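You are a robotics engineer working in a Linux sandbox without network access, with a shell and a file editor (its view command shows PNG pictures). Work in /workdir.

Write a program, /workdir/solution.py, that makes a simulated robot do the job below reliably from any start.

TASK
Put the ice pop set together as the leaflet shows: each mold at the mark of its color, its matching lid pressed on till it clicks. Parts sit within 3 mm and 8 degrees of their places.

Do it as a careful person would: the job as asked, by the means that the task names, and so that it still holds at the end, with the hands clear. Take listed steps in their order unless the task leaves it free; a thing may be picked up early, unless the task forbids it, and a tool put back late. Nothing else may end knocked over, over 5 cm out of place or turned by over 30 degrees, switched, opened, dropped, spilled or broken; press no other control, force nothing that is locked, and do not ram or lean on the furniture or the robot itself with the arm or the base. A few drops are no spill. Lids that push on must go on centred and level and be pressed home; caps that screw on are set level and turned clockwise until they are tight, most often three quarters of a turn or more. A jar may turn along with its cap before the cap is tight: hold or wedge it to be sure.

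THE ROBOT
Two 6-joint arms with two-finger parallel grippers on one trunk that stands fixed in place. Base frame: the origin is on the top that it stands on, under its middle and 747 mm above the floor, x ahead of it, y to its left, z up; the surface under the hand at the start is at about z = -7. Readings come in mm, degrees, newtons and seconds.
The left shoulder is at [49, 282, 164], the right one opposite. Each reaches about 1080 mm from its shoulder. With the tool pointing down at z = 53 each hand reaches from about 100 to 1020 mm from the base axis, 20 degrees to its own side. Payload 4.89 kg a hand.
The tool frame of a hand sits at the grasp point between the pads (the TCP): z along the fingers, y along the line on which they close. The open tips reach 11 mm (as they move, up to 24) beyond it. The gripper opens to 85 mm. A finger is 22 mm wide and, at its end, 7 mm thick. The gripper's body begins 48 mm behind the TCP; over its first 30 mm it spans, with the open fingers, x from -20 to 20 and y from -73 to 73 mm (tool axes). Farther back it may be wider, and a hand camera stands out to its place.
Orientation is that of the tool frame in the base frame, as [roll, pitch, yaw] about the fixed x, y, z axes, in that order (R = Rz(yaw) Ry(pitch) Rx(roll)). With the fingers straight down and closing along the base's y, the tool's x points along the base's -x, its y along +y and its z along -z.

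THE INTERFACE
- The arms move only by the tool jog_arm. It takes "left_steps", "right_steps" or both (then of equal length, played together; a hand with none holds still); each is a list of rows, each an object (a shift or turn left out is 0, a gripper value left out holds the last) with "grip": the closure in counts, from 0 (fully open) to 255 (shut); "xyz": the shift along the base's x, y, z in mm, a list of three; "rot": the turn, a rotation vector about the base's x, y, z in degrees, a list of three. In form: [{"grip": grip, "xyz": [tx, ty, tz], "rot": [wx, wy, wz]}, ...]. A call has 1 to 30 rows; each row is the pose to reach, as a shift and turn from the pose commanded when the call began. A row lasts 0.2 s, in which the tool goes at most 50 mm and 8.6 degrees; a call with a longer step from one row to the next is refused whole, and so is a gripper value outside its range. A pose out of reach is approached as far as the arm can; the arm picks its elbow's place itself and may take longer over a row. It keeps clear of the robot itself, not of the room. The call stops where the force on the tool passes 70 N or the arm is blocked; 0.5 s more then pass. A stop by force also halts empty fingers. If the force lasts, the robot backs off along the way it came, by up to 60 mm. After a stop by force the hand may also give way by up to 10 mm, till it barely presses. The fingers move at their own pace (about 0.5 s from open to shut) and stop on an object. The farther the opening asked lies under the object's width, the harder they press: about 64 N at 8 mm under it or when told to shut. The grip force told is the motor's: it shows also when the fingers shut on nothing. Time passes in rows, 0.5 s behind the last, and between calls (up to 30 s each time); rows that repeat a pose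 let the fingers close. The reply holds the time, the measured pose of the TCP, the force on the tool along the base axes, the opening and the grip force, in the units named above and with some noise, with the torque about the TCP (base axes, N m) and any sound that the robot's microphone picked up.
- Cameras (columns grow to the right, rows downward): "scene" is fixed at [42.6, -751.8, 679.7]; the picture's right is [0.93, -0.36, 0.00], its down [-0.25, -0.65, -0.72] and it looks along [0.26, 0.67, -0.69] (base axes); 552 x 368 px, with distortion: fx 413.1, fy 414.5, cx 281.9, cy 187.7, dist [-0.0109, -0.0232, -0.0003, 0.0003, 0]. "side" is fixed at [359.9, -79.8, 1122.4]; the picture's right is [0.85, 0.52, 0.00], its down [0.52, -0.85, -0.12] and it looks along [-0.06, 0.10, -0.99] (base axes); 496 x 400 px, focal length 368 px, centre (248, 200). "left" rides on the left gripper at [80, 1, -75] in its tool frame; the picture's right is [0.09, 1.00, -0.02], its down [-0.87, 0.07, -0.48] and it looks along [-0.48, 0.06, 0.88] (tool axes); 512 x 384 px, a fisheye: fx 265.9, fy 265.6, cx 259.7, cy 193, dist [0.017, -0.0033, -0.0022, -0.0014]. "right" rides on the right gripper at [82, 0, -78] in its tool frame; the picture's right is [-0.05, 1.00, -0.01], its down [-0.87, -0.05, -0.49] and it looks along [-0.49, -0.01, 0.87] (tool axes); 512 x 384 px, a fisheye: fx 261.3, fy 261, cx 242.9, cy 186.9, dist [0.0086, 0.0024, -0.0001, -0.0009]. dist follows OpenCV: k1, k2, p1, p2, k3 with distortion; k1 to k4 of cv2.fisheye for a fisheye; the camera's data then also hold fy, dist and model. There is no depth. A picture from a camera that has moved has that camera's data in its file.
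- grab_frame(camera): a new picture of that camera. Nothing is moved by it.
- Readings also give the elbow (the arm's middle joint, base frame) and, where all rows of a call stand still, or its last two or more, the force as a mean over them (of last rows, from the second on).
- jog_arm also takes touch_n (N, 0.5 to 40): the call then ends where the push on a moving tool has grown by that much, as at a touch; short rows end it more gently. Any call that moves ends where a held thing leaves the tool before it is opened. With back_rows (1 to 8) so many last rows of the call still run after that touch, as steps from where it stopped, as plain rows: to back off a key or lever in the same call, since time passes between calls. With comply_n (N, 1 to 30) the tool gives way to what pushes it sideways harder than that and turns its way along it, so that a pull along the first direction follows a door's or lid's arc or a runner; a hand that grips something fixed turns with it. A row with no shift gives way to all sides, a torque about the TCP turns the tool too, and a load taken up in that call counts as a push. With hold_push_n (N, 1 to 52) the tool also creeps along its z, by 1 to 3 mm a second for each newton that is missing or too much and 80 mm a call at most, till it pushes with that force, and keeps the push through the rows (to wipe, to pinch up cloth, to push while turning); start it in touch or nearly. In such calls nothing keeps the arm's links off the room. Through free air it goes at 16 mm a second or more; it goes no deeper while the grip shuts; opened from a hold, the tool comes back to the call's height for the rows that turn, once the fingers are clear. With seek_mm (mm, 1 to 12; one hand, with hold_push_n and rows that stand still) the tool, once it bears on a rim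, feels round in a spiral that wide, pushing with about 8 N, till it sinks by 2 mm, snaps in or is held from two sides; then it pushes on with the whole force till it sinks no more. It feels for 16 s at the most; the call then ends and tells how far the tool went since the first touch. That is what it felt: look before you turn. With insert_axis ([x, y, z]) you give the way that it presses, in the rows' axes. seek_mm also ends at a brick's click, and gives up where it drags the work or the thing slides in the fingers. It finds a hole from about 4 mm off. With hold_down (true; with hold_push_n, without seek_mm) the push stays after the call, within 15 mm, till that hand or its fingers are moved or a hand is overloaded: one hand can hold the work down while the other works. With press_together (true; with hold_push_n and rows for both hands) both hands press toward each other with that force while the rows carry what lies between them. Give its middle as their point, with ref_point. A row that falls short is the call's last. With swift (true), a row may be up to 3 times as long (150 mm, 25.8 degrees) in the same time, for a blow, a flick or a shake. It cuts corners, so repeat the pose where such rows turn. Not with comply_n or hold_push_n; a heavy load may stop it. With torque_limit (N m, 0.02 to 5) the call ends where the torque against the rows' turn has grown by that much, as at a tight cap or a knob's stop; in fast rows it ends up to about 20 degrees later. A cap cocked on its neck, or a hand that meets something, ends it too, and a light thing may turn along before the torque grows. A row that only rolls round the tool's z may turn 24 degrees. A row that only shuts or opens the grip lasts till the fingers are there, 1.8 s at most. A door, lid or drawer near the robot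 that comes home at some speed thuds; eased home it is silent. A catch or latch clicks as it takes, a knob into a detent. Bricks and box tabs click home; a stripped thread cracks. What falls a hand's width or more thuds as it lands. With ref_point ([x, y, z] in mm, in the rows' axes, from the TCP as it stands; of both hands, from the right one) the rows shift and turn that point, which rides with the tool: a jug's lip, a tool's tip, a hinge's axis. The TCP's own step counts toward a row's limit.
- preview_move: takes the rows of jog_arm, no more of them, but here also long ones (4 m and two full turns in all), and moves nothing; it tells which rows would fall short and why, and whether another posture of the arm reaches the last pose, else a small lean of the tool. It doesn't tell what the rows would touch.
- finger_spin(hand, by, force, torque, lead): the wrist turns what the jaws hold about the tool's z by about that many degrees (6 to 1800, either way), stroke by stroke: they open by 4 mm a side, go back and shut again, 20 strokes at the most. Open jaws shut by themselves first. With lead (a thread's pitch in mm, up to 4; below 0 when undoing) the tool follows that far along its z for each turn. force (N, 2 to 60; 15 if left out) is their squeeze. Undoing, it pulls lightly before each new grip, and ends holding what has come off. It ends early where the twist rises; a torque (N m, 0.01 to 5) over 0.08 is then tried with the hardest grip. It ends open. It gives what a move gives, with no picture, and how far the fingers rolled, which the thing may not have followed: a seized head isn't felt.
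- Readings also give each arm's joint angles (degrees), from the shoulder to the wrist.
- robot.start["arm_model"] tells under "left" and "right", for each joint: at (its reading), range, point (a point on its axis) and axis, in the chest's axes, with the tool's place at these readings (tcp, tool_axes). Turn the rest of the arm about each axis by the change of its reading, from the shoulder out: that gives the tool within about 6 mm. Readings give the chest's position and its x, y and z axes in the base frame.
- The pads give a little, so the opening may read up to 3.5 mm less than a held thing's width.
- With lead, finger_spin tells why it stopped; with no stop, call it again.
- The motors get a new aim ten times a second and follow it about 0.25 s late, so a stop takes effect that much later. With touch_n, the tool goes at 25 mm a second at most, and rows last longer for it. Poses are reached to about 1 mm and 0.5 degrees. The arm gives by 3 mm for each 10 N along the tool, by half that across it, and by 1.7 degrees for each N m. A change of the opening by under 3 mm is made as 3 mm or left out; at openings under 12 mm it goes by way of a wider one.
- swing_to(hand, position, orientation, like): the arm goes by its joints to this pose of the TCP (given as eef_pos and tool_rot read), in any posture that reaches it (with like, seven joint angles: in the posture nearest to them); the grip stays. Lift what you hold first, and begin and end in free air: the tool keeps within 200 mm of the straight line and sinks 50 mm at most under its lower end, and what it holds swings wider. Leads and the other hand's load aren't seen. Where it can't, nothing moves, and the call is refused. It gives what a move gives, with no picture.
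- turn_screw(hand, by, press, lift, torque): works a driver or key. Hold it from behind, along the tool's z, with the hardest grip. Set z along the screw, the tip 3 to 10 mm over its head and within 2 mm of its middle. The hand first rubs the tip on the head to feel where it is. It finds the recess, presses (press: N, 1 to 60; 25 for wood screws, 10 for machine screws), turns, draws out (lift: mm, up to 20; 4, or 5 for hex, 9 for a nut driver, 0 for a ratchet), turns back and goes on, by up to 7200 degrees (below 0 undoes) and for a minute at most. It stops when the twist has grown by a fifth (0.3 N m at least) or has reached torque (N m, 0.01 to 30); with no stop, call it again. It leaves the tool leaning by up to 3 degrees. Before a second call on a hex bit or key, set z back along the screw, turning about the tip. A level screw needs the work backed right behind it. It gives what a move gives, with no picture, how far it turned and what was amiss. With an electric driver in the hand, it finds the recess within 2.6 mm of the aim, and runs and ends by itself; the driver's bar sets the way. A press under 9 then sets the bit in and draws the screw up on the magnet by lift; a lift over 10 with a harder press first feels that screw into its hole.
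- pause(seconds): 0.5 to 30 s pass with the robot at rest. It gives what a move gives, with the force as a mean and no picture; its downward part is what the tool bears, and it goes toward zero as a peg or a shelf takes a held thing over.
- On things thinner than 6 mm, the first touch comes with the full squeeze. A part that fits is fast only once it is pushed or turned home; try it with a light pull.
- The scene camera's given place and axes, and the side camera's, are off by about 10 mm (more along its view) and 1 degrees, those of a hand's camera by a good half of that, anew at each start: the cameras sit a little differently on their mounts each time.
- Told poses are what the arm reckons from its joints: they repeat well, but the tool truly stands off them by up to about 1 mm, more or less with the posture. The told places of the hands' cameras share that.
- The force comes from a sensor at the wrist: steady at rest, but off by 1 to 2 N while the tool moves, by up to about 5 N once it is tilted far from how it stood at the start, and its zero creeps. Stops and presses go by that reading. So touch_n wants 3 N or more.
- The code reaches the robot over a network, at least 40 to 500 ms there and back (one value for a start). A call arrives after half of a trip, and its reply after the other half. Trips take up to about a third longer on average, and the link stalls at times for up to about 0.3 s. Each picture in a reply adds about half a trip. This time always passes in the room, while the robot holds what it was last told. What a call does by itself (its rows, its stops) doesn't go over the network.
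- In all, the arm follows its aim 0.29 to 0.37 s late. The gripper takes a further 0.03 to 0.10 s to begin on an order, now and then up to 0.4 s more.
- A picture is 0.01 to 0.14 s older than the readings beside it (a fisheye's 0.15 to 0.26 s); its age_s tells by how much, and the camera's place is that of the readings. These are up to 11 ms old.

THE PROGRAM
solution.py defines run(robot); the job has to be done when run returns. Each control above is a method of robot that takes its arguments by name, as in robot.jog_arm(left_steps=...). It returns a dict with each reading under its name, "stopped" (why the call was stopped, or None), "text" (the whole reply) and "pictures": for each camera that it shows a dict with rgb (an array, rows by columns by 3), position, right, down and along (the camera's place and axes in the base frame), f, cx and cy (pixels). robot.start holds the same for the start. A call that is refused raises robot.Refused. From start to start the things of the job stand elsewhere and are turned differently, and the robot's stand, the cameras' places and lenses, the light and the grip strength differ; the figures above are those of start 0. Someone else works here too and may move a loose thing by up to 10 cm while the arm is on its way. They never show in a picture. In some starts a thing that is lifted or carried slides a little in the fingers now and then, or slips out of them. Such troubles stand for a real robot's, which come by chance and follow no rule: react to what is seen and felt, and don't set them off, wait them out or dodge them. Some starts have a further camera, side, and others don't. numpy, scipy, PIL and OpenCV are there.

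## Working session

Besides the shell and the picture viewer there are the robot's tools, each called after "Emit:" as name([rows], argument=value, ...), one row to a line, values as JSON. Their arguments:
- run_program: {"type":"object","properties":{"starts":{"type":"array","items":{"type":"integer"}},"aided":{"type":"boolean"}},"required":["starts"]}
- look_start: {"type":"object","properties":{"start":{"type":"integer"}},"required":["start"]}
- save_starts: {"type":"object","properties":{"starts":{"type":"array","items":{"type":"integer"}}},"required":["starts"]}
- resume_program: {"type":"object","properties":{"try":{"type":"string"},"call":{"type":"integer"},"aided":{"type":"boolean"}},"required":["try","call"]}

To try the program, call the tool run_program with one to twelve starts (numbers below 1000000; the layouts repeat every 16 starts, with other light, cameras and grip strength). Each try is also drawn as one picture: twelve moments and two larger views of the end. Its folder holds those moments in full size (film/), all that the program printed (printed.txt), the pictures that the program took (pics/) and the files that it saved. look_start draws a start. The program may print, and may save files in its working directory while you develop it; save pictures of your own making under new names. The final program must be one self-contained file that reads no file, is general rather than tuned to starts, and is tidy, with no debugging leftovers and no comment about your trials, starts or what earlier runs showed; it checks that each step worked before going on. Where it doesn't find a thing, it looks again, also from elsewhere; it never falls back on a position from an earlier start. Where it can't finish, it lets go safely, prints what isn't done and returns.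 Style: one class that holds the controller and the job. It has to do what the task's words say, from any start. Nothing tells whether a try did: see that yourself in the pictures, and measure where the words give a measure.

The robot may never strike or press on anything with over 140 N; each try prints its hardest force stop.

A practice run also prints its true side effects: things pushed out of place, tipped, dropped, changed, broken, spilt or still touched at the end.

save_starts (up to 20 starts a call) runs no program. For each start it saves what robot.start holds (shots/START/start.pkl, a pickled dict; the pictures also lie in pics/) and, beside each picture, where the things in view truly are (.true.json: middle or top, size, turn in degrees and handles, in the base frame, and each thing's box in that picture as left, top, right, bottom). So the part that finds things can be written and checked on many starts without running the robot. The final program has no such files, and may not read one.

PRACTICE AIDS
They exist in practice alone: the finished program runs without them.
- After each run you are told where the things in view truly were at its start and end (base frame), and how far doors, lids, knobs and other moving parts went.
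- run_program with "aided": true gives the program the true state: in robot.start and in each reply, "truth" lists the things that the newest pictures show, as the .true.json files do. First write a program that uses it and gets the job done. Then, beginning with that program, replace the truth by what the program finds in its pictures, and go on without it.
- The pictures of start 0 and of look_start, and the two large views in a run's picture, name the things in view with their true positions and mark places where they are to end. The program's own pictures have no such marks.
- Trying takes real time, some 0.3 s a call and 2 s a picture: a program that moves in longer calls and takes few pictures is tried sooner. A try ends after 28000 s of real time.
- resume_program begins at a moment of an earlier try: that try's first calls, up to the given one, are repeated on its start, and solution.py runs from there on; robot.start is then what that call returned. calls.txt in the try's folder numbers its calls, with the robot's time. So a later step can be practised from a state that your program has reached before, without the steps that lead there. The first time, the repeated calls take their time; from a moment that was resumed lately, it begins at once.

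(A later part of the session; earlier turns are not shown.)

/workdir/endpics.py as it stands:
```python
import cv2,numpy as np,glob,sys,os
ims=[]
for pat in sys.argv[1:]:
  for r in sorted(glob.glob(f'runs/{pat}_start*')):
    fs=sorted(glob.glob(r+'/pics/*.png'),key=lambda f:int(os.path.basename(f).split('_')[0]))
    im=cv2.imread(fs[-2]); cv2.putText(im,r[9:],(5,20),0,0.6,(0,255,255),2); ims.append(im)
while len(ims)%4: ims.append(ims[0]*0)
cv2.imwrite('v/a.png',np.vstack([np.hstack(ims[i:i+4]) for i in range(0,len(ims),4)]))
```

View /workdir/v/a.png

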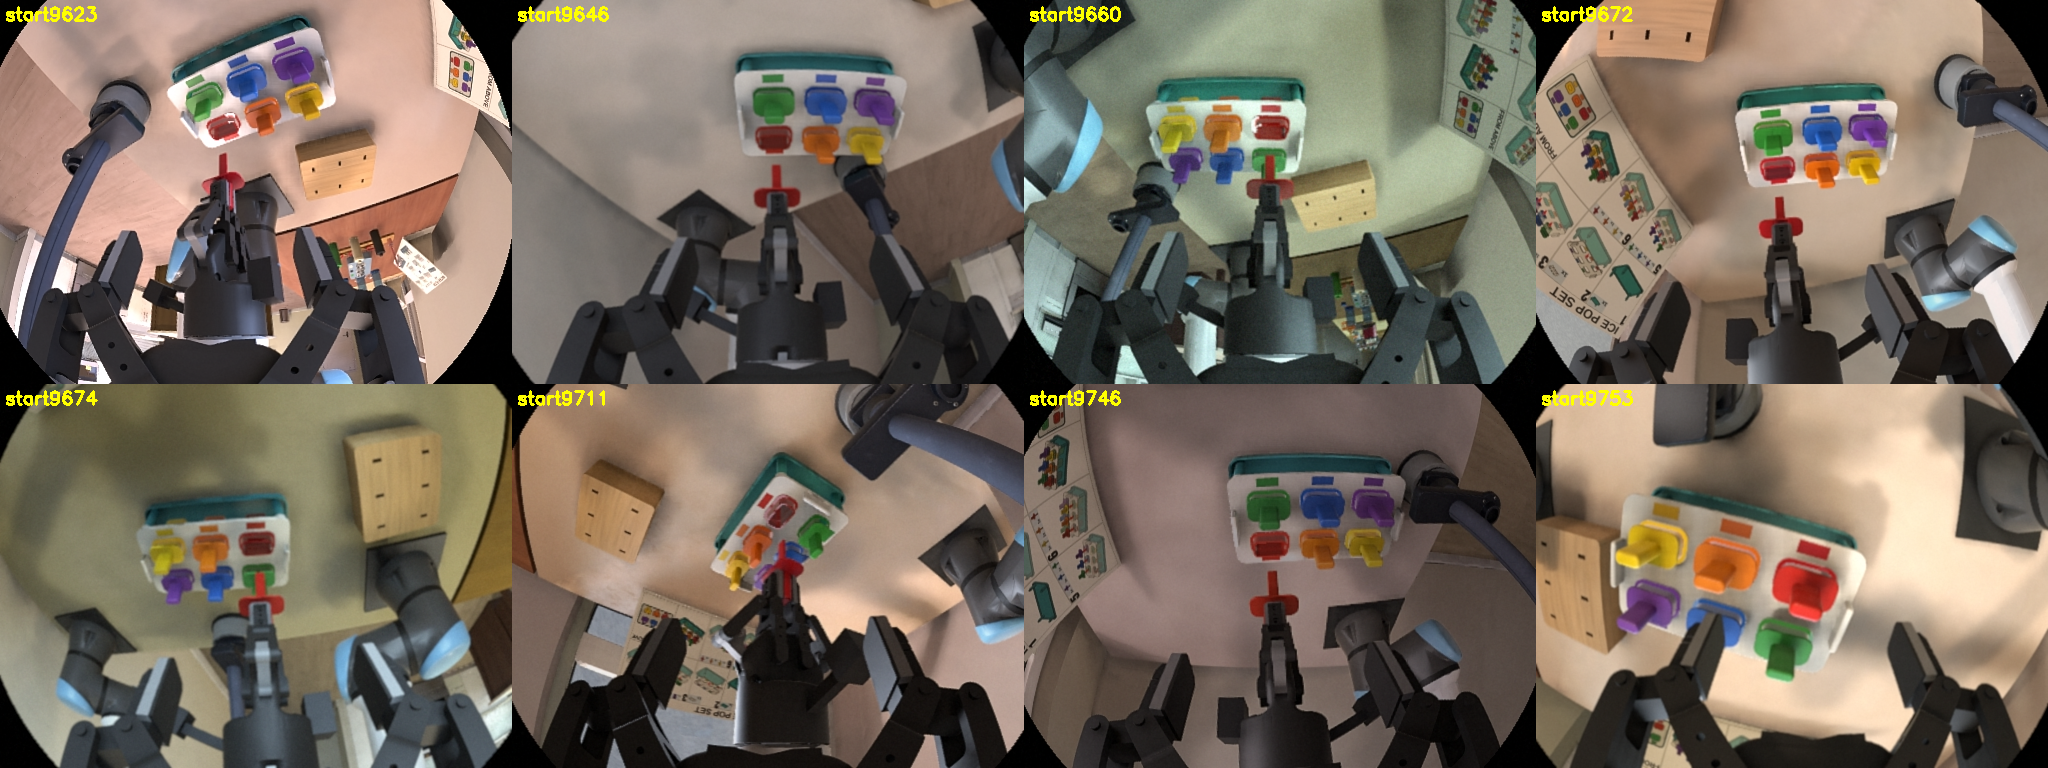

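Emit:
run_program(starts=[11211,11212,11213,11214,11215,11216,11217,11218,11219,11220,11221,11222])

```text
start 11211: the program ran to its end; ended at 1731 s after 893 calls; force stops 0; side effects: none; picture: runs/053_start11211/film.png
truly, at the start (base frame, mm): ice pop stand middle [204.0, -20.0, 32.0], turned -134.0 degrees; mold frame middle [458.0, -41.0, 17.0], turned -90.0 degrees; ice pop mold middle [201.0, 195.0, 12.0], turned -136.0 degrees; ice pop mold middle [417.0, 299.0, 12.0], turned -57.0 degrees; ice pop mold middle [326.0, 463.0, 12.0], turned -126.0 degrees; ice pop mold middle [448.0, 453.0, 12.0], turned -94.0 degrees; ice pop mold middle [333.0, 183.0, 12.0], turned -67.0 degrees; ice pop mold middle [287.0, 331.0, 12.0], turned -122.0 degrees; stick lid middle [333.0, -426.0, 16.0], turned -65.0 degrees; stick lid middle [339.0, -232.0, 53.0], turned -101.0 degrees; stick lid middle [161.0, -209.0, 16.0], turned 169.0 degrees; stick lid middle [273.0, -393.0, 24.0], turned -73.0 degrees; stick lid middle [504.0, -297.0, 16.0], turned 141.0 degrees; stick lid middle [399.0, -243.0, 53.0], turned 78.0 degrees; ice pop set leaflet middle [688.0, -10.0, 122.0], turned -99.0 degrees; drying block middle [331.0, -274.0, 26.0], turned -101.0 degrees
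truly, at the end (base frame, mm): ice pop stand middle [204.0, -21.0, 32.0], turned -134.0 degrees; mold frame middle [204.0, -20.0, 75.0], turned -134.0 degrees; ice pop mold middle [229.0, 51.0, 50.0], turned 45.0 degrees; ice pop mold middle [182.0, 2.0, 50.0], turned 46.0 degrees; ice pop mold middle [135.0, -47.0, 50.0], turned 47.0 degrees; ice pop mold middle [273.0, 7.0, 50.0], turned 46.0 degrees; ice pop mold middle [226.0, -42.0, 50.0], turned 46.0 degrees; ice pop mold middle [180.0, -90.0, 50.0], turned 46.0 degrees; stick lid middle [230.0, 51.0, 86.0], turned -134.0 degrees; stick lid middle [182.0, 2.0, 86.0], turned -134.0 degrees; stick lid middle [135.0, -47.0, 86.0], turned -133.0 degrees; stick lid middle [273.0, 7.0, 86.0], turned -134.0 degrees; stick lid middle [226.0, -42.0, 86.0], turned -134.0 degrees; stick lid middle [180.0, -90.0, 86.0], turned -134.0 degrees
white frame: the teal stand wasn't where it had been
The set is put together.

start 11212: the program ran to its end; ended at 1453 s after 851 calls; force stops 0; side effects: none; picture: runs/053_start11212/film.png
truly, at the start (base frame, mm): ice pop stand middle [231.0, 102.0, 27.0], turned -20.0 degrees; mold frame middle [469.0, 139.0, 11.0], turned -107.0 degrees; ice pop mold middle [426.0, 351.0, 6.0], turned -103.0 degrees; ice pop mold middle [287.0, 276.0, 6.0], turned -71.0 degrees; ice pop mold middle [274.0, 425.0, 6.0], turned 62.0 degrees; ice pop mold middle [397.0, 429.0, 6.0], turned 85.0 degrees; ice pop mold middle [533.0, 433.0, 6.0], turned 84.0 degrees; ice pop mold middle [280.0, 534.0, 6.0], turned 82.0 degrees; stick lid middle [380.0, -210.0, 48.0], turned 92.0 degrees; stick lid middle [454.0, -50.0, 10.0], turned 36.0 degrees; stick lid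 middle [163.0, -107.0, 10.0], turned -178.0 degrees; stick lid middle [195.0, -239.0, 10.0], turned 159.0 degrees; stick lid middle [609.0, -153.0, 10.0], turned -175.0 degrees; stick lid middle [401.0, -29.0, 10.0], turned -8.0 degrees; drying block middle [379.0, -167.0, 20.0], turned -88.0 degrees; ice pop set leaflet middle [720.0, 173.0, 118.0], turned -90.0 degrees
truly, at the end (base frame, mm): ice pop stand middle [230.0, 101.0, 27.0], turned -19.0 degrees; mold frame middle [230.0, 101.0, 70.0], turned -19.0 degrees; ice pop mold middle [155.0, 94.0, 45.0], turned -20.0 degrees; ice pop mold middle [219.0, 71.0, 45.0], turned -20.0 degrees; ice pop mold middle [285.0, 47.0, 45.0], turned -19.0 degrees; ice pop mold middle [176.0, 153.0, 45.0], turned 160.0 degrees; ice pop mold middle [240.0, 130.0, 45.0], turned -19.0 degrees; ice pop mold middle [306.0, 107.0, 45.0], turned -20.0 degrees; stick lid middle [155.0, 94.0, 81.0], turned 161.0 degrees; stick lid middle [219.0, 71.0, 81.0], turned 161.0 degrees; stick lid middle [285.0, 47.0, 81.0], turned -19.0 degrees; stick lid middle [176.0, 153.0, 81.0], turned -19.0 degrees; stick lid middle [240.0, 130.0, 81.0], turned -20.0 degrees; stick lid middle [306.0, 107.0, 81.0], turned -19.0 degrees
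The set is put together.

start 11213: the program ran to its end; ended at 1669 s after 868 calls; force stops 0; side effects: none; picture: runs/053_start11213/film.png
truly, at the start (base frame, mm): ice pop stand middle [233.0, -58.0, 33.0], turned -121.0 degrees; mold frame middle [478.0, -61.0, 17.0], turned -99.0 degrees; ice pop mold middle [302.0, 186.0, 12.0], turned 87.0 degrees; ice pop mold middle [489.0, 148.0, 12.0], turned -62.0 degrees; ice pop mold middle [203.0, 312.0, 12.0], turned -98.0 degrees; ice pop mold middle [487.0, 384.0, 12.0], turned -104.0 degrees; ice pop mold middle [523.0, 260.0, 12.0], turned 94.0 degrees; ice pop mold middle [334.0, 262.0, 12.0], turned -84.0 degrees; stick lid middle [371.0, -633.0, 16.0], turned -179.0 degrees; stick lid middle [418.0, -276.0, 16.0], turned 67.0 degrees; stick lid middle [303.0, -314.0, 56.0], turned 89.0 degrees; stick lid middle [233.0, -447.0, 56.0], turned -48.0 degrees; stick lid middle [552.0, -326.0, 16.0], turned 156.0 degrees; stick lid middle [239.0, -313.0, 56.0], turned 89.0 degrees; ice pop set leaflet middle [700.0, -54.0, 129.0], turned -94.0 degrees; drying block middle [302.0, -359.0, 26.0], turned -91.0 degrees
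truly, at the end (base frame, mm): ice pop stand middle [233.0, -58.0, 33.0], turned -122.0 degrees; mold frame middle [233.0, -58.0, 79.0], turned -122.0 degrees; ice pop mold middle [244.0, 22.0, 53.0], turned 57.0 degrees; ice pop mold middle [204.0, -41.0, 53.0], turned 58.0 degrees; ice pop mold middle [166.0, -102.0, 53.0], turned 59.0 degrees; ice pop mold middle [299.0, -13.0, 53.0], turned 57.0 degrees; ice pop mold middle [262.0, -75.0, 53.0], turned 58.0 degrees; ice pop mold middle [222.0, -137.0, 53.0], turned 58.0 degrees; stick lid middle [244.0, 22.0, 91.0], turned -122.0 degrees; stick lid middle [204.0, -41.0, 91.0], turned 58.0 degrees; stick lid middle [166.0, -102.0, 91.0], turned -122.0 degrees; stick lid middle [299.0, -13.0, 91.0], turned -122.0 degrees; stick lid middle [262.0, -75.0, 91.0], turned -123.0 degrees; stick lid middle [222.0, -137.0, 91.0], turned 58.0 degrees; drying block middle [302.0, -359.0, 26.0], turned -91.0 degrees
The set is put together.

start 11214: the program ran to its end; ended at 1899 s after 898 calls; force stops 0; side effects: none; picture: runs/053_start11214/film.png
truly, at the start (base frame, mm): ice pop stand middle [194.0, -8.0, 34.0], turned 53.0 degrees; mold frame middle [468.0, -64.0, 18.0], turned -89.0 degrees; ice pop mold middle [450.0, 253.0, 13.0], turned -72.0 degrees; ice pop mold middle [244.0, 375.0, 13.0], turned -86.0 degrees; ice pop mold middle [448.0, 121.0, 13.0], turned 94.0 degrees; ice pop mold middle [585.0, 326.0, 13.0], turned -73.0 degrees; ice pop mold middle [329.0, 196.0, 13.0], turned 67.0 degrees; ice pop mold middle [210.0, 266.0, 13.0], turned -107.0 degrees; stick lid middle [336.0, -543.0, 17.0], turned 22.0 degrees; stick lid middle [561.0, -391.0, 17.0], turned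 -168.0 degrees; stick lid middle [328.0, -273.0, 55.0], turned 82.0 degrees; stick lid middle [244.0, -390.0, 55.0], turned -148.0 degrees; stick lid middle [444.0, -482.0, 17.0], turned -28.0 degrees; stick lid middle [267.0, -264.0, 55.0], turned 82.0 degrees; ice pop set leaflet middle [701.0, -98.0, 141.0], turned -95.0 degrees; drying block middle [322.0, -316.0, 27.0], turned -98.0 degrees
truly, at the end (base frame, mm): ice pop stand middle [195.0, -6.0, 34.0], turned 53.0 degrees; mold frame middle [195.0, -5.0, 77.0], turned -127.0 degrees; ice pop mold middle [211.0, 69.0, 52.0], turned 52.0 degrees; ice pop mold middle [170.0, 13.0, 52.0], turned 53.0 degrees; ice pop mold middle [129.0, -41.0, 52.0], turned 53.0 degrees; ice pop mold middle [261.0, 30.0, 52.0], turned -128.0 degrees; ice pop mold middle [220.0, -24.0, 52.0], turned 53.0 degrees; ice pop mold middle [178.0, -79.0, 52.0], turned 53.0 degrees; stick lid middle [211.0, 69.0, 89.0], turned -128.0 degrees; stick lid middle [170.0, 13.0, 89.0], turned -128.0 degrees; stick lid middle [129.0, -41.0, 89.0], turned 54.0 degrees; stick lid middle [261.0, 30.0, 89.0], turned -128.0 degrees; stick lid middle [220.0, -24.0, 89.0], turned -128.0 degrees; stick lid middle [178.0, -79.0, 89.0], turned -127.0 degrees; drying block middle [322.0, -316.0, 27.0], turned -98.0 degrees
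green mold: the green mold has slipped from the left hand
blue lid: the blue lid has slid in the right hand
red lid: the red lid has slid in the right hand
The set is put together.

start 11215: the program ran to its end; ended at 1855 s after 921 calls; force stops 0; side effects: none; picture: runs/053_start11215/film.png
truly, at the start (base frame, mm): ice pop stand middle [254.0, 4.0, 32.0], turned 0.0 degrees; mold frame middle [488.0, 29.0, 17.0], turned -95.0 degrees; ice pop mold middle [403.0, 356.0, 13.0], turned -65.0 degrees; ice pop mold middle [212.0, 234.0, 13.0], turned -60.0 degrees; ice pop mold middle [309.0, 423.0, 13.0], turned -117.0 degrees; ice pop mold middle [500.0, 452.0, 13.0], turned -66.0 degrees; ice pop mold middle [490.0, 239.0, 13.0], turned -62.0 degrees; ice pop mold middle [262.0, 330.0, 13.0], turned -85.0 degrees; stick lid middle [380.0, -430.0, 16.0], turned -103.0 degrees; stick lid middle [426.0, -157.0, 16.0], turned -80.0 degrees; stick lid middle [188.0, -217.0, 16.0], turned -67.0 degrees; stick lid middle [282.0, -365.0, 16.0], turned 18.0 degrees; stick lid middle [546.0, -321.0, 16.0], turned 120.0 degrees; stick lid middle [388.0, -230.0, 52.0], turned 87.0 degrees; drying block middle [386.0, -271.0, 26.0], turned -93.0 degrees; ice pop set leaflet middle [718.0, 36.0, 129.0], turned -90.0 degrees
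truly, at the end (base frame, mm): ice pop stand middle [255.0, 3.0, 32.0], turned 0.0 degrees; mold frame middle [255.0, 3.0, 73.0], turned 0.0 degrees; ice pop mold middle [189.0, -26.0, 49.0], turned 0.0 degrees; ice pop mold middle [256.0, -26.0, 49.0], turned 1.0 degrees; ice pop mold middle [320.0, -26.0, 49.0], turned 0.0 degrees; ice pop mold middle [190.0, 33.0, 49.0], turned -179.0 degrees; ice pop mold middle [255.0, 33.0, 49.0], turned -1.0 degrees; ice pop mold middle [321.0, 32.0, 49.0], turned 180.0 degrees; stick lid middle [189.0, -26.0, 84.0], turned 0.0 degrees; stick lid middle [256.0, -26.0, 84.0], turned -180.0 degrees; stick lid middle [320.0, -26.0, 84.0], turned 0.0 degrees; stick lid middle [190.0, 33.0, 84.0], turned 1.0 degrees; stick lid middle [255.0, 33.0, 84.0], turned -1.0 degrees; stick lid middle [321.0, 32.0, 84.0], turned 0.0 degrees
white frame: the white frame isn't where it was
green mold: the left hand hasn't got hold of the green mold
green mold: the green mold has slid in the right hand
The set is put together.

start 11216: the program ran to its end; ended at 1731 s after 944 calls; force stops 0; side effects: none; picture: runs/053_start11216/film.png
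truly, at the start (base frame, mm): ice pop stand middle [286.0, -5.0, 29.0], turned -71.0 degrees; mold frame middle [456.0, 69.0, 13.0], turned -64.0 degrees; ice pop mold middle [218.0, 254.0, 8.0], turned -89.0 degrees; ice pop mold middle [156.0, 163.0, 8.0], turned -113.0 degrees; ice pop mold middle [185.0, 371.0, 8.0], turned -84.0 degrees; ice pop mold middle [316.0, 443.0, 8.0], turned -63.0 degrees; ice pop mold middle [346.0, 216.0, 8.0], turned -77.0 degrees; ice pop mold middle [341.0, 310.0, 8.0], turned -90.0 degrees; stick lid middle [428.0, -424.0, 12.0], turned 136.0 degrees; stick lid middle [510.0, -238.0, 12.0], turned 16.0 degrees; stick lid middle [310.0, -232.0, 51.0], turned 101.0 degrees; stick lid middle [214.0, -442.0, 12.0], turned 147.0 degrees; stick lid middle [617.0, -292.0, 12.0], turned -55.0 degrees; stick lid middle [249.0, -243.0, 51.0], turned 101.0 degrees; ice pop set leaflet middle [673.0, 63.0, 124.0], turned -78.0 degrees; drying block middle [318.0, -275.0, 22.0], turned -79.0 degrees
truly, at the end (base frame, mm): ice pop stand middle [286.0, -6.0, 29.0], turned -71.0 degrees; mold frame middle [286.0, -6.0, 73.0], turned 109.0 degrees; ice pop mold middle [339.0, -62.0, 48.0], turned 109.0 degrees; ice pop mold middle [317.0, 4.0, 48.0], turned -71.0 degrees; ice pop mold middle [294.0, 71.0, 48.0], turned 108.0 degrees; ice pop mold middle [279.0, -83.0, 48.0], turned 108.0 degrees; ice pop mold middle [256.0, -15.0, 48.0], turned 109.0 degrees; ice pop mold middle [234.0, 50.0, 48.0], turned -71.0 degrees; stick lid middle [339.0, -62.0, 85.0], turned -72.0 degrees; stick lid middle [317.0, 4.0, 85.0], turned -72.0 degrees; stick lid middle [294.0, 71.0, 85.0], turned -71.0 degrees; stick lid middle [279.0, -83.0,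 85.0], turned 109.0 degrees; stick lid middle [256.0, -15.0, 85.0], turned -71.0 degrees; stick lid middle [234.0, 50.0, 85.0], turned 109.0 degrees
purple mold: the left hand fell short: stopped in row 6 (left hand): the held thing left the tool; the commanded pose is now the measured one
purple mold: the purple mold has slipped from the left hand
orange mold: the orange mold has slipped from the left hand
The set is put together.

start 11217: the program ran to its end; ended at 1504 s after 836 calls; force stops 0; side effects: none; picture: runs/053_start11217/film.png
truly, at the start (base frame, mm): ice pop stand middle [230.0, -51.0, 29.0], turned 154.0 degrees; mold frame middle [491.0, -16.0, 14.0], turned -79.0 degrees; ice pop mold middle [405.0, 271.0, 9.0], turned -95.0 degrees; ice pop mold middle [191.0, 183.0, 9.0], turned 107.0 degrees; ice pop mold middle [164.0, 306.0, 9.0], turned -71.0 degrees; ice pop mold middle [415.0, 163.0, 9.0], turned 104.0 degrees; ice pop mold middle [304.0, 151.0, 9.0], turned 76.0 degrees; ice pop mold middle [354.0, 435.0, 9.0], turned 84.0 degrees; stick lid middle [463.0, -495.0, 13.0], turned -1.0 degrees; stick lid middle [456.0, -235.0, 51.0], turned -77.0 degrees; stick lid middle [234.0, -248.0, 13.0], turned 170.0 degrees; stick lid middle [335.0, -426.0, 13.0], turned -83.0 degrees; stick lid middle [527.0, -307.0, 13.0], turned -22.0 degrees; stick lid middle [396.0, -243.0, 51.0], turned 98.0 degrees; ice pop set leaflet middle [706.0, -73.0, 129.0], turned -91.0 degrees; drying block middle [402.0, -285.0, 23.0], turned -82.0 degrees
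truly, at the end (base frame, mm): ice pop stand middle [230.0, -52.0, 29.0], turned 154.0 degrees; mold frame middle [230.0, -52.0, 72.0], turned 154.0 degrees; ice pop mold middle [305.0, -54.0, 48.0], turned 154.0 degrees; ice pop mold middle [244.0, -25.0, 48.0], turned -27.0 degrees; ice pop mold middle [183.0, 5.0, 48.0], turned 153.0 degrees; ice pop mold middle [277.0, -110.0, 48.0], turned -26.0 degrees; ice pop mold middle [216.0, -80.0, 48.0], turned -26.0 degrees; ice pop mold middle [156.0, -51.0, 48.0], turned -26.0 degrees; stick lid middle [305.0, -54.0, 83.0], turned -27.0 degrees; stick lid middle [244.0, -25.0, 83.0], turned 154.0 degrees; stick lid middle [183.0, 5.0, 83.0], turned -27.0 degrees; stick lid middle [277.0, -110.0, 83.0], turned -27.0 degrees; stick lid middle [216.0, -80.0, 83.0], turned -26.0 degrees; stick lid middle [156.0, -51.0, 83.0], turned -26.0 degrees
The set is put together.

start 11218: the program ran to its end; ended at 1763 s after 924 calls; force stops 0; side effects: none; picture: runs/053_start11218/film.png
truly, at the start (base frame, mm): ice pop stand middle [205.0, 33.0, 32.0], turned -3.0 degrees; mold frame middle [448.0, -75.0, 16.0], turned -77.0 degrees; ice pop mold middle [272.0, 322.0, 11.0], turned -133.0 degrees; ice pop mold middle [447.0, 137.0, 11.0], turned -88.0 degrees; ice pop mold middle [334.0, 425.0, 11.0], turned -90.0 degrees; ice pop mold middle [543.0, 395.0, 11.0], turned -74.0 degrees; ice pop mold middle [216.0, 236.0, 11.0], turned -115.0 degrees; ice pop mold middle [417.0, 296.0, 11.0], turned -79.0 degrees; stick lid middle [308.0, -403.0, 15.0], turned 87.0 degrees; stick lid middle [489.0, -238.0, 15.0], turned 95.0 degrees; stick lid middle [233.0, -143.0, 15.0], turned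 -84.0 degrees; stick lid middle [36.0, -165.0, 15.0], turned 133.0 degrees; stick lid middle [384.0, -458.0, 15.0], turned 53.0 degrees; stick lid middle [295.0, -237.0, 54.0], turned 88.0 degrees; ice pop set leaflet middle [667.0, -95.0, 131.0], turned -97.0 degrees
truly, at the end (base frame, mm): ice pop stand middle [207.0, 33.0, 32.0], turned -4.0 degrees; mold frame middle [208.0, 34.0, 77.0], turned 176.0 degrees; ice pop mold middle [281.0, 62.0, 51.0], turned -4.0 degrees; ice pop mold middle [210.0, 66.0, 51.0], turned -4.0 degrees; ice pop mold middle [140.0, 70.0, 51.0], turned -4.0 degrees; ice pop mold middle [276.0, -3.0, 51.0], turned 176.0 degrees; ice pop mold middle [206.0, 2.0, 51.0], turned 176.0 degrees; ice pop mold middle [136.0, 7.0, 51.0], turned -4.0 degrees; stick lid middle [281.0, 62.0, 88.0], turned 176.0 degrees; stick lid middle [210.0, 66.0, 88.0], turned -5.0 degrees; stick lid middle [140.0, 70.0, 88.0], turned 175.0 degrees; stick lid middle [276.0, -3.0, 88.0], turned -5.0 degrees; stick lid middle [206.0, 2.0, 88.0], turned -4.0 degrees; stick lid middle [136.0, 7.0, 88.0], turned -5.0 degrees
white frame: the white frame isn't where it was
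The set is put together.

start 11219: the program ran to its end; ended at 1594 s after 877 calls; force stops 0; side effects: none; picture: runs/053_start11219/film.png
truly, at the start (base frame, mm): ice pop stand middle [253.0, -18.0, 31.0], turned -176.0 degrees; mold frame middle [486.0, -1.0, 16.0], turned -110.0 degrees; ice pop mold middle [473.0, 391.0, 11.0], turned -131.0 degrees; ice pop mold middle [352.0, 412.0, 11.0], turned -113.0 degrees; ice pop mold middle [487.0, 292.0, 11.0], turned -85.0 degrees; ice pop mold middle [342.0, 233.0, 11.0], turned -80.0 degrees; ice pop mold middle [495.0, 197.0, 11.0], turned -88.0 degrees; ice pop mold middle [316.0, 325.0, 11.0], turned -84.0 degrees; stick lid middle [351.0, -436.0, 15.0], turned -101.0 degrees; stick lid middle [570.0, -313.0, 15.0], turned 127.0 degrees; stick lid middle [226.0, -188.0, 15.0], turned -89.0 degrees; stick lid middle [122.0, -180.0, 15.0], turned 123.0 degrees; stick lid middle [381.0, -353.0, 51.0], turned 95.0 degrees; stick lid middle [429.0, -196.0, 15.0], turned 92.0 degrees; ice pop set leaflet middle [699.0, -39.0, 121.0], turned -101.0 degrees; drying block middle [320.0, -317.0, 24.0], turned -85.0 degrees
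truly, at the end (base frame, mm): ice pop stand middle [256.0, -22.0, 31.0], turned -178.0 degrees; mold frame middle [256.0, -22.0, 72.0], turned 2.0 degrees; ice pop mold middle [192.0, -53.0, 48.0], turned 2.0 degrees; ice pop mold middle [256.0, -52.0, 48.0], turned 2.0 degrees; ice pop mold middle [323.0, -49.0, 48.0], turned -178.0 degrees; ice pop mold middle [190.0, 5.0, 48.0], turned 2.0 degrees; ice pop mold middle [256.0, 8.0, 48.0], turned 2.0 degrees; ice pop mold middle [319.0, 10.0, 48.0], turned -178.0 degrees; stick lid middle [192.0, -53.0, 83.0], turned 1.0 degrees; stick lid middle [256.0, -52.0, 83.0], turned 2.0 degrees; stick lid middle [323.0, -49.0, 83.0], turned 3.0 degrees; stick lid middle [190.0, 5.0, 83.0], turned 2.0 degrees; stick lid middle [256.0, 8.0, 83.0], turned 2.0 degrees; stick lid middle [319.0, 10.0, 83.0], turned 2.0 degrees
The set is put together.

start 11220: the program ran to its end; ended at 1623 s after 905 calls; force stops 0; side effects: none; picture: runs/053_start11220/film.png
truly, at the start (base frame, mm): ice pop stand middle [235.0, 27.0, 31.0], turned 86.0 degrees; mold frame middle [453.0, 14.0, 15.0], turned -96.0 degrees; ice pop mold middle [528.0, 213.0, 10.0], turned -77.0 degrees; ice pop mold middle [366.0, 246.0, 10.0], turned 107.0 degrees; ice pop mold middle [339.0, 478.0, 10.0], turned -84.0 degrees; ice pop mold middle [431.0, 356.0, 10.0], turned -59.0 degrees; ice pop mold middle [257.0, 224.0, 10.0], turned 89.0 degrees; ice pop mold middle [256.0, 352.0, 10.0], turned -83.0 degrees; stick lid middle [254.0, -375.0, 14.0], turned -75.0 degrees; stick lid middle [482.0, -265.0, 14.0], turned -69.0 degrees; stick lid middle [173.0, -154.0, 14.0], turned 160.0 degrees; stick lid middle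 [73.0, -250.0, 14.0], turned 89.0 degrees; stick lid middle [405.0, -325.0, 14.0], turned -55.0 degrees; stick lid middle [306.0, -173.0, 52.0], turned 72.0 degrees; ice pop set leaflet middle [666.0, -6.0, 122.0], turned -100.0 degrees
truly, at the end (base frame, mm): ice pop stand middle [232.0, 26.0, 31.0], turned 85.0 degrees; mold frame middle [233.0, 26.0, 74.0], turned 85.0 degrees; ice pop mold middle [259.0, -45.0, 49.0], turned 86.0 degrees; ice pop mold middle [264.0, 24.0, 49.0], turned 85.0 degrees; ice pop mold middle [270.0, 93.0, 49.0], turned 85.0 degrees; ice pop mold middle [195.0, -40.0, 49.0], turned 85.0 degrees; ice pop mold middle [202.0, 29.0, 49.0], turned 85.0 degrees; ice pop mold middle [207.0, 96.0, 49.0], turned 85.0 degrees; stick lid middle [259.0, -45.0, 85.0], turned -95.0 degrees; stick lid middle [264.0, 24.0, 85.0], turned -95.0 degrees; stick lid middle [270.0, 93.0, 85.0], turned -95.0 degrees; stick lid middle [195.0, -40.0, 85.0], turned -95.0 degrees; stick lid middle [202.0, 29.0, 85.0], turned -94.0 degrees; stick lid middle [207.0, 96.0, 85.0], turned 86.0 degrees
purple mold: the purple mold has slipped from the right hand
The set is put together.

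start 11221: the program ran to its end; ended at 1503 s after 865 calls; force stops 0; side effects: none; picture: runs/053_start11221/film.png
truly, at the start (base frame, mm): ice pop stand middle [310.0, 87.0, 37.0], turned -92.0 degrees; mold frame middle [483.0, 72.0, 21.0], turned -94.0 degrees; ice pop mold middle [359.0, 349.0, 16.0], turned -95.0 degrees; ice pop mold middle [285.0, 274.0, 16.0], turned -84.0 degrees; ice pop mold middle [468.0, 489.0, 16.0], turned -63.0 degrees; ice pop mold middle [321.0, 452.0, 16.0], turned -67.0 degrees; ice pop mold middle [486.0, 248.0, 16.0], turned -92.0 degrees; ice pop mold middle [478.0, 376.0, 16.0], turned -56.0 degrees; stick lid middle [392.0, -347.0, 60.0], turned 96.0 degrees; stick lid middle [429.0, -133.0, 20.0], turned 171.0 degrees; stick lid middle [168.0, -133.0, 20.0], turned 17.0 degrees; stick lid middle [199.0, -325.0, 20.0], turned 30.0 degrees; stick lid middle [456.0, -339.0, 60.0], turned 96.0 degrees; stick lid middle [267.0, -118.0, 20.0], turned -102.0 degrees; drying block middle [387.0, -301.0, 30.0], turned -84.0 degrees; ice pop set leaflet middle [707.0, 44.0, 141.0], turned -92.0 degrees
truly, at the end (base frame, mm): ice pop stand middle [311.0, 87.0, 37.0], turned -92.0 degrees; mold frame middle [311.0, 88.0, 83.0], turned 89.0 degrees; ice pop mold middle [343.0, 14.0, 57.0], turned 89.0 degrees; ice pop mold middle [344.0, 87.0, 57.0], turned 89.0 degrees; ice pop mold middle [346.0, 160.0, 57.0], turned 88.0 degrees; ice pop mold middle [275.0, 16.0, 57.0], turned 89.0 degrees; ice pop mold middle [277.0, 90.0, 57.0], turned 89.0 degrees; ice pop mold middle [279.0, 162.0, 57.0], turned 89.0 degrees; stick lid middle [343.0, 14.0, 95.0], turned 89.0 degrees; stick lid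 middle [344.0, 87.0, 95.0], turned -91.0 degrees; stick lid middle [346.0, 160.0, 95.0], turned -92.0 degrees; stick lid middle [275.0, 16.0, 95.0], turned -92.0 degrees; stick lid middle [277.0, 90.0, 95.0], turned 89.0 degrees; stick lid middle [279.0, 162.0, 95.0], turned -92.0 degrees; drying block middle [387.0, -301.0, 30.0], turned -84.0 degrees
The set is put together.

start 11222: the program ran to its end; ended at 1859 s after 960 calls; force stops 0; side effects: none; picture: runs/053_start11222/film.png
truly, at the start (base frame, mm): ice pop stand middle [231.0, 14.0, 35.0], turned 162.0 degrees; mold frame middle [462.0, 32.0, 20.0], turned -91.0 degrees; ice pop mold middle [393.0, 286.0, 15.0], turned -83.0 degrees; ice pop mold middle [218.0, 215.0, 15.0], turned -101.0 degrees; ice pop mold middle [342.0, 210.0, 15.0], turned 88.0 degrees; ice pop mold middle [293.0, 423.0, 15.0], turned -84.0 degrees; ice pop mold middle [460.0, 392.0, 15.0], turned 81.0 degrees; ice pop mold middle [214.0, 326.0, 15.0], turned -82.0 degrees; stick lid middle [232.0, -349.0, 57.0], turned 94.0 degrees; stick lid middle [452.0, -233.0, 18.0], turned 143.0 degrees; stick lid middle [271.0, -172.0, 18.0], turned 18.0 degrees; stick lid middle [171.0, -344.0, 57.0], turned -101.0 degrees; stick lid middle [432.0, -363.0, 18.0], turned -25.0 degrees; stick lid middle [239.0, -261.0, 57.0], turned -87.0 degrees; ice pop set leaflet middle [687.0, 3.0, 141.0], turned -90.0 degrees
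truly, at the end (base frame, mm): ice pop stand middle [232.0, 12.0, 35.0], turned 162.0 degrees; mold frame middle [232.0, 13.0, 79.0], turned 162.0 degrees; ice pop mold middle [307.0, 22.0, 54.0], turned 162.0 degrees; ice pop mold middle [242.0, 44.0, 54.0], turned -18.0 degrees; ice pop mold middle [174.0, 65.0, 54.0], turned -18.0 degrees; ice pop mold middle [288.0, -39.0, 54.0], turned -17.0 degrees; ice pop mold middle [222.0, -17.0, 54.0], turned -18.0 degrees; ice pop mold middle [156.0, 4.0, 54.0], turned 162.0 degrees; stick lid middle [307.0, 22.0, 90.0], turned -18.0 degrees; stick lid middle [242.0, 44.0, 90.0], turned -18.0 degrees; stick lid middle [174.0, 65.0, 90.0], turned -18.0 degrees; stick lid middle [288.0, -39.0, 90.0], turned 163.0 degrees; stick lid middle [222.0, -17.0, 90.0], turned -18.0 degrees; stick lid middle [156.0, 4.0, 90.0], turned -18.0 degrees
green mold: the green mold hasn't gone in
green mold: the green mold hasn't gone in
green mold: the green mold hasn't gone in
yellow mold: the yellow mold hasn't gone in
The set is put together.
```

```bash
cd /workdir && cmp solution.py solution_v7.py && echo same; python3 endpics.py 053; python3 - <<'E'
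import cv2,numpy as np
im=cv2.imread('v/a.png'); cv2.imwrite('v/a.png',cv2.resize(im,None,fx=.75,fy=.75,interpolation=cv2.INTER_AREA))
D={11211:(204,-20,-134,[229,51,182,2,135,-47,273,7,226,-42,180,-90]),11212:(230,101,-19,[155,94,219,71,285,47,176,153,240,130,306,107]),
11213:(233,-58,-122,[244,22,204,-41,166,-102,299,-13,262,-75,222,-137]),11214:(195,-5,-127,[211,69,170,13,129,-41,261,30,220,-24,178,-79]),
11215:(255,3,0,[189,-26,256,-26,320,-26,190,33,255,33,321,32]),11216:(286,-6,109,[339,-62,317,4,294,71,279,-83,256,-15,234,50]),
11217:(230,-52,154,[305,-54,244,-25,183,5,277,-110,216,-80,156,-51]),11218:(208,34,176,[281,62,210,66,140,70,276,-3,206,2,136,7]),
11219:(256,-22,2,[192,-53,256,-52,323,-49,190,5,256,8,319,10]),11220:(233,26,85,[259,-45,264,24,270,93,195,-40,202,29,207,96]),
11221:(311,88,89,[343,14,344,87,346,160,275,16,277,90,279,162]),11222:(232,13,162,[307,22,242,44,174,65,288,-39,222,-17,156,4])}
H=np.array([x*70+1j*y*32 for y in(-1,1) for x in(-1,0,1)])
for s,(x,y,a,m) in D.items():
    m=np.reshape(m,(6,2))@[1,1j]; l=(m-x-1j*y)*np.exp(-1j*np.radians(a)); k=(l*H.conj()).real.sum()/(abs(H)**2).sum(); print(s,'worst mold off its hole %.1f mm'%abs(l-k*H).max(),end='; ')
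E
echo; for k in "slipped" "gone in" "has slid" "got hold"; do echo "$k: $(cat runs/{043,052,053}_*/printed.txt | grep -c "$k") times in $(grep -l "$k" runs/{043,052,053}_*/printed.txt | wc -l) tries"; done; awk 'length>108' solution.py | wc -l; grep -n "open(\|pickle\|truth\|Dev" solution.py; grep -c "^class " solution.py
```

```text
same
11211 worst mold off its hole 0.9 mm; 11212 worst mold off its hole 1.7 mm; 11213 worst mold off its hole 1.2 mm; 11214 worst mold off its hole 0.9 mm; 11215 worst mold off its hole 1.3 mm; 11216 worst mold off its hole 1.5 mm; 11217 worst mold off its hole 0.9 mm; 11218 worst mold off its hole 1.0 mm; 11219 worst mold off its hole 1.1 mm; 11220 worst mold off its hole 1.5 mm; 11221 worst mold off its hole 1.5 mm; 11222 worst mold off its hole 1.6 mm; 
slipped: 9 times in 5 tries
gone in: 4 times in 1 tries
has slid: 4 times in 3 tries
got hold: 1 times in 1 tries
0
1
```

View /workdir/v/a.png

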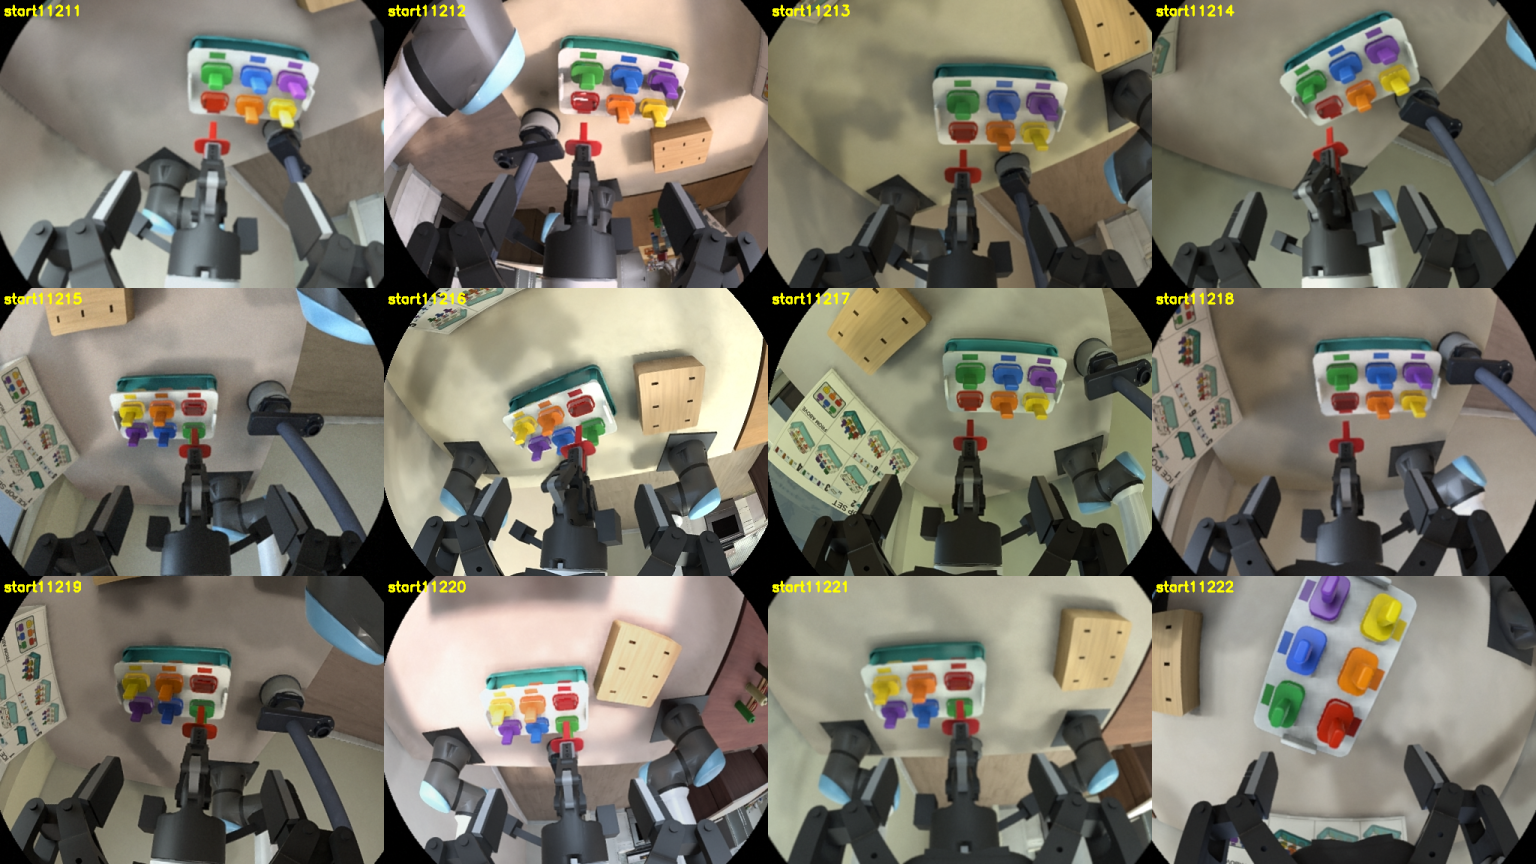

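```bash
cd /workdir && cmp solution.py solution_v7.py && echo identical && python -c "
import ast
t=ast.parse(open('solution.py').read())
print([ (type(n).__name__, n.name) for n in t.body if isinstance(n,(ast.ClassDef,ast.FunctionDef))])
" && wc -l solution.py && (grep -nE "open\(|truth|imwrite|pickle" solution.py || echo "no file reads or aids")
```

```text
identical
[('FunctionDef', 'shift'), ('FunctionDef', 'turn'), ('FunctionDef', 'pose_of'), ('FunctionDef', 'apply'), ('FunctionDef', 'length'), ('FunctionDef', 'unit'), ('FunctionDef', 'difference'), ('FunctionDef', 'straight'), ('FunctionDef', 'ring'), ('FunctionDef', 'prism'), ('FunctionDef', 'rod'), ('FunctionDef', 'moved'), ('FunctionDef', 'grown'), ('FunctionDef', 'sphere_gap'), ('FunctionDef', 'in_boxes'), ('FunctionDef', 'box_gap'), ('FunctionDef', 'screened'), ('FunctionDef', 'tip_reach'), ('FunctionDef', 'gripper_spheres'), ('FunctionDef', 'project'), ('FunctionDef', 'at_height'), ('FunctionDef', 'crossings'), ('FunctionDef', 'sample'), ('FunctionDef', 'hue_gap'), ('FunctionDef', 'likeness'), ('FunctionDef', 'tint'), ('FunctionDef', 'outline'), ('FunctionDef', 'silhouette'), ('FunctionDef', 'glancing'), ('ClassDef', 'IcePopJob'), ('FunctionDef', 'run')]
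1719 solution.py
no file reads or aids
```

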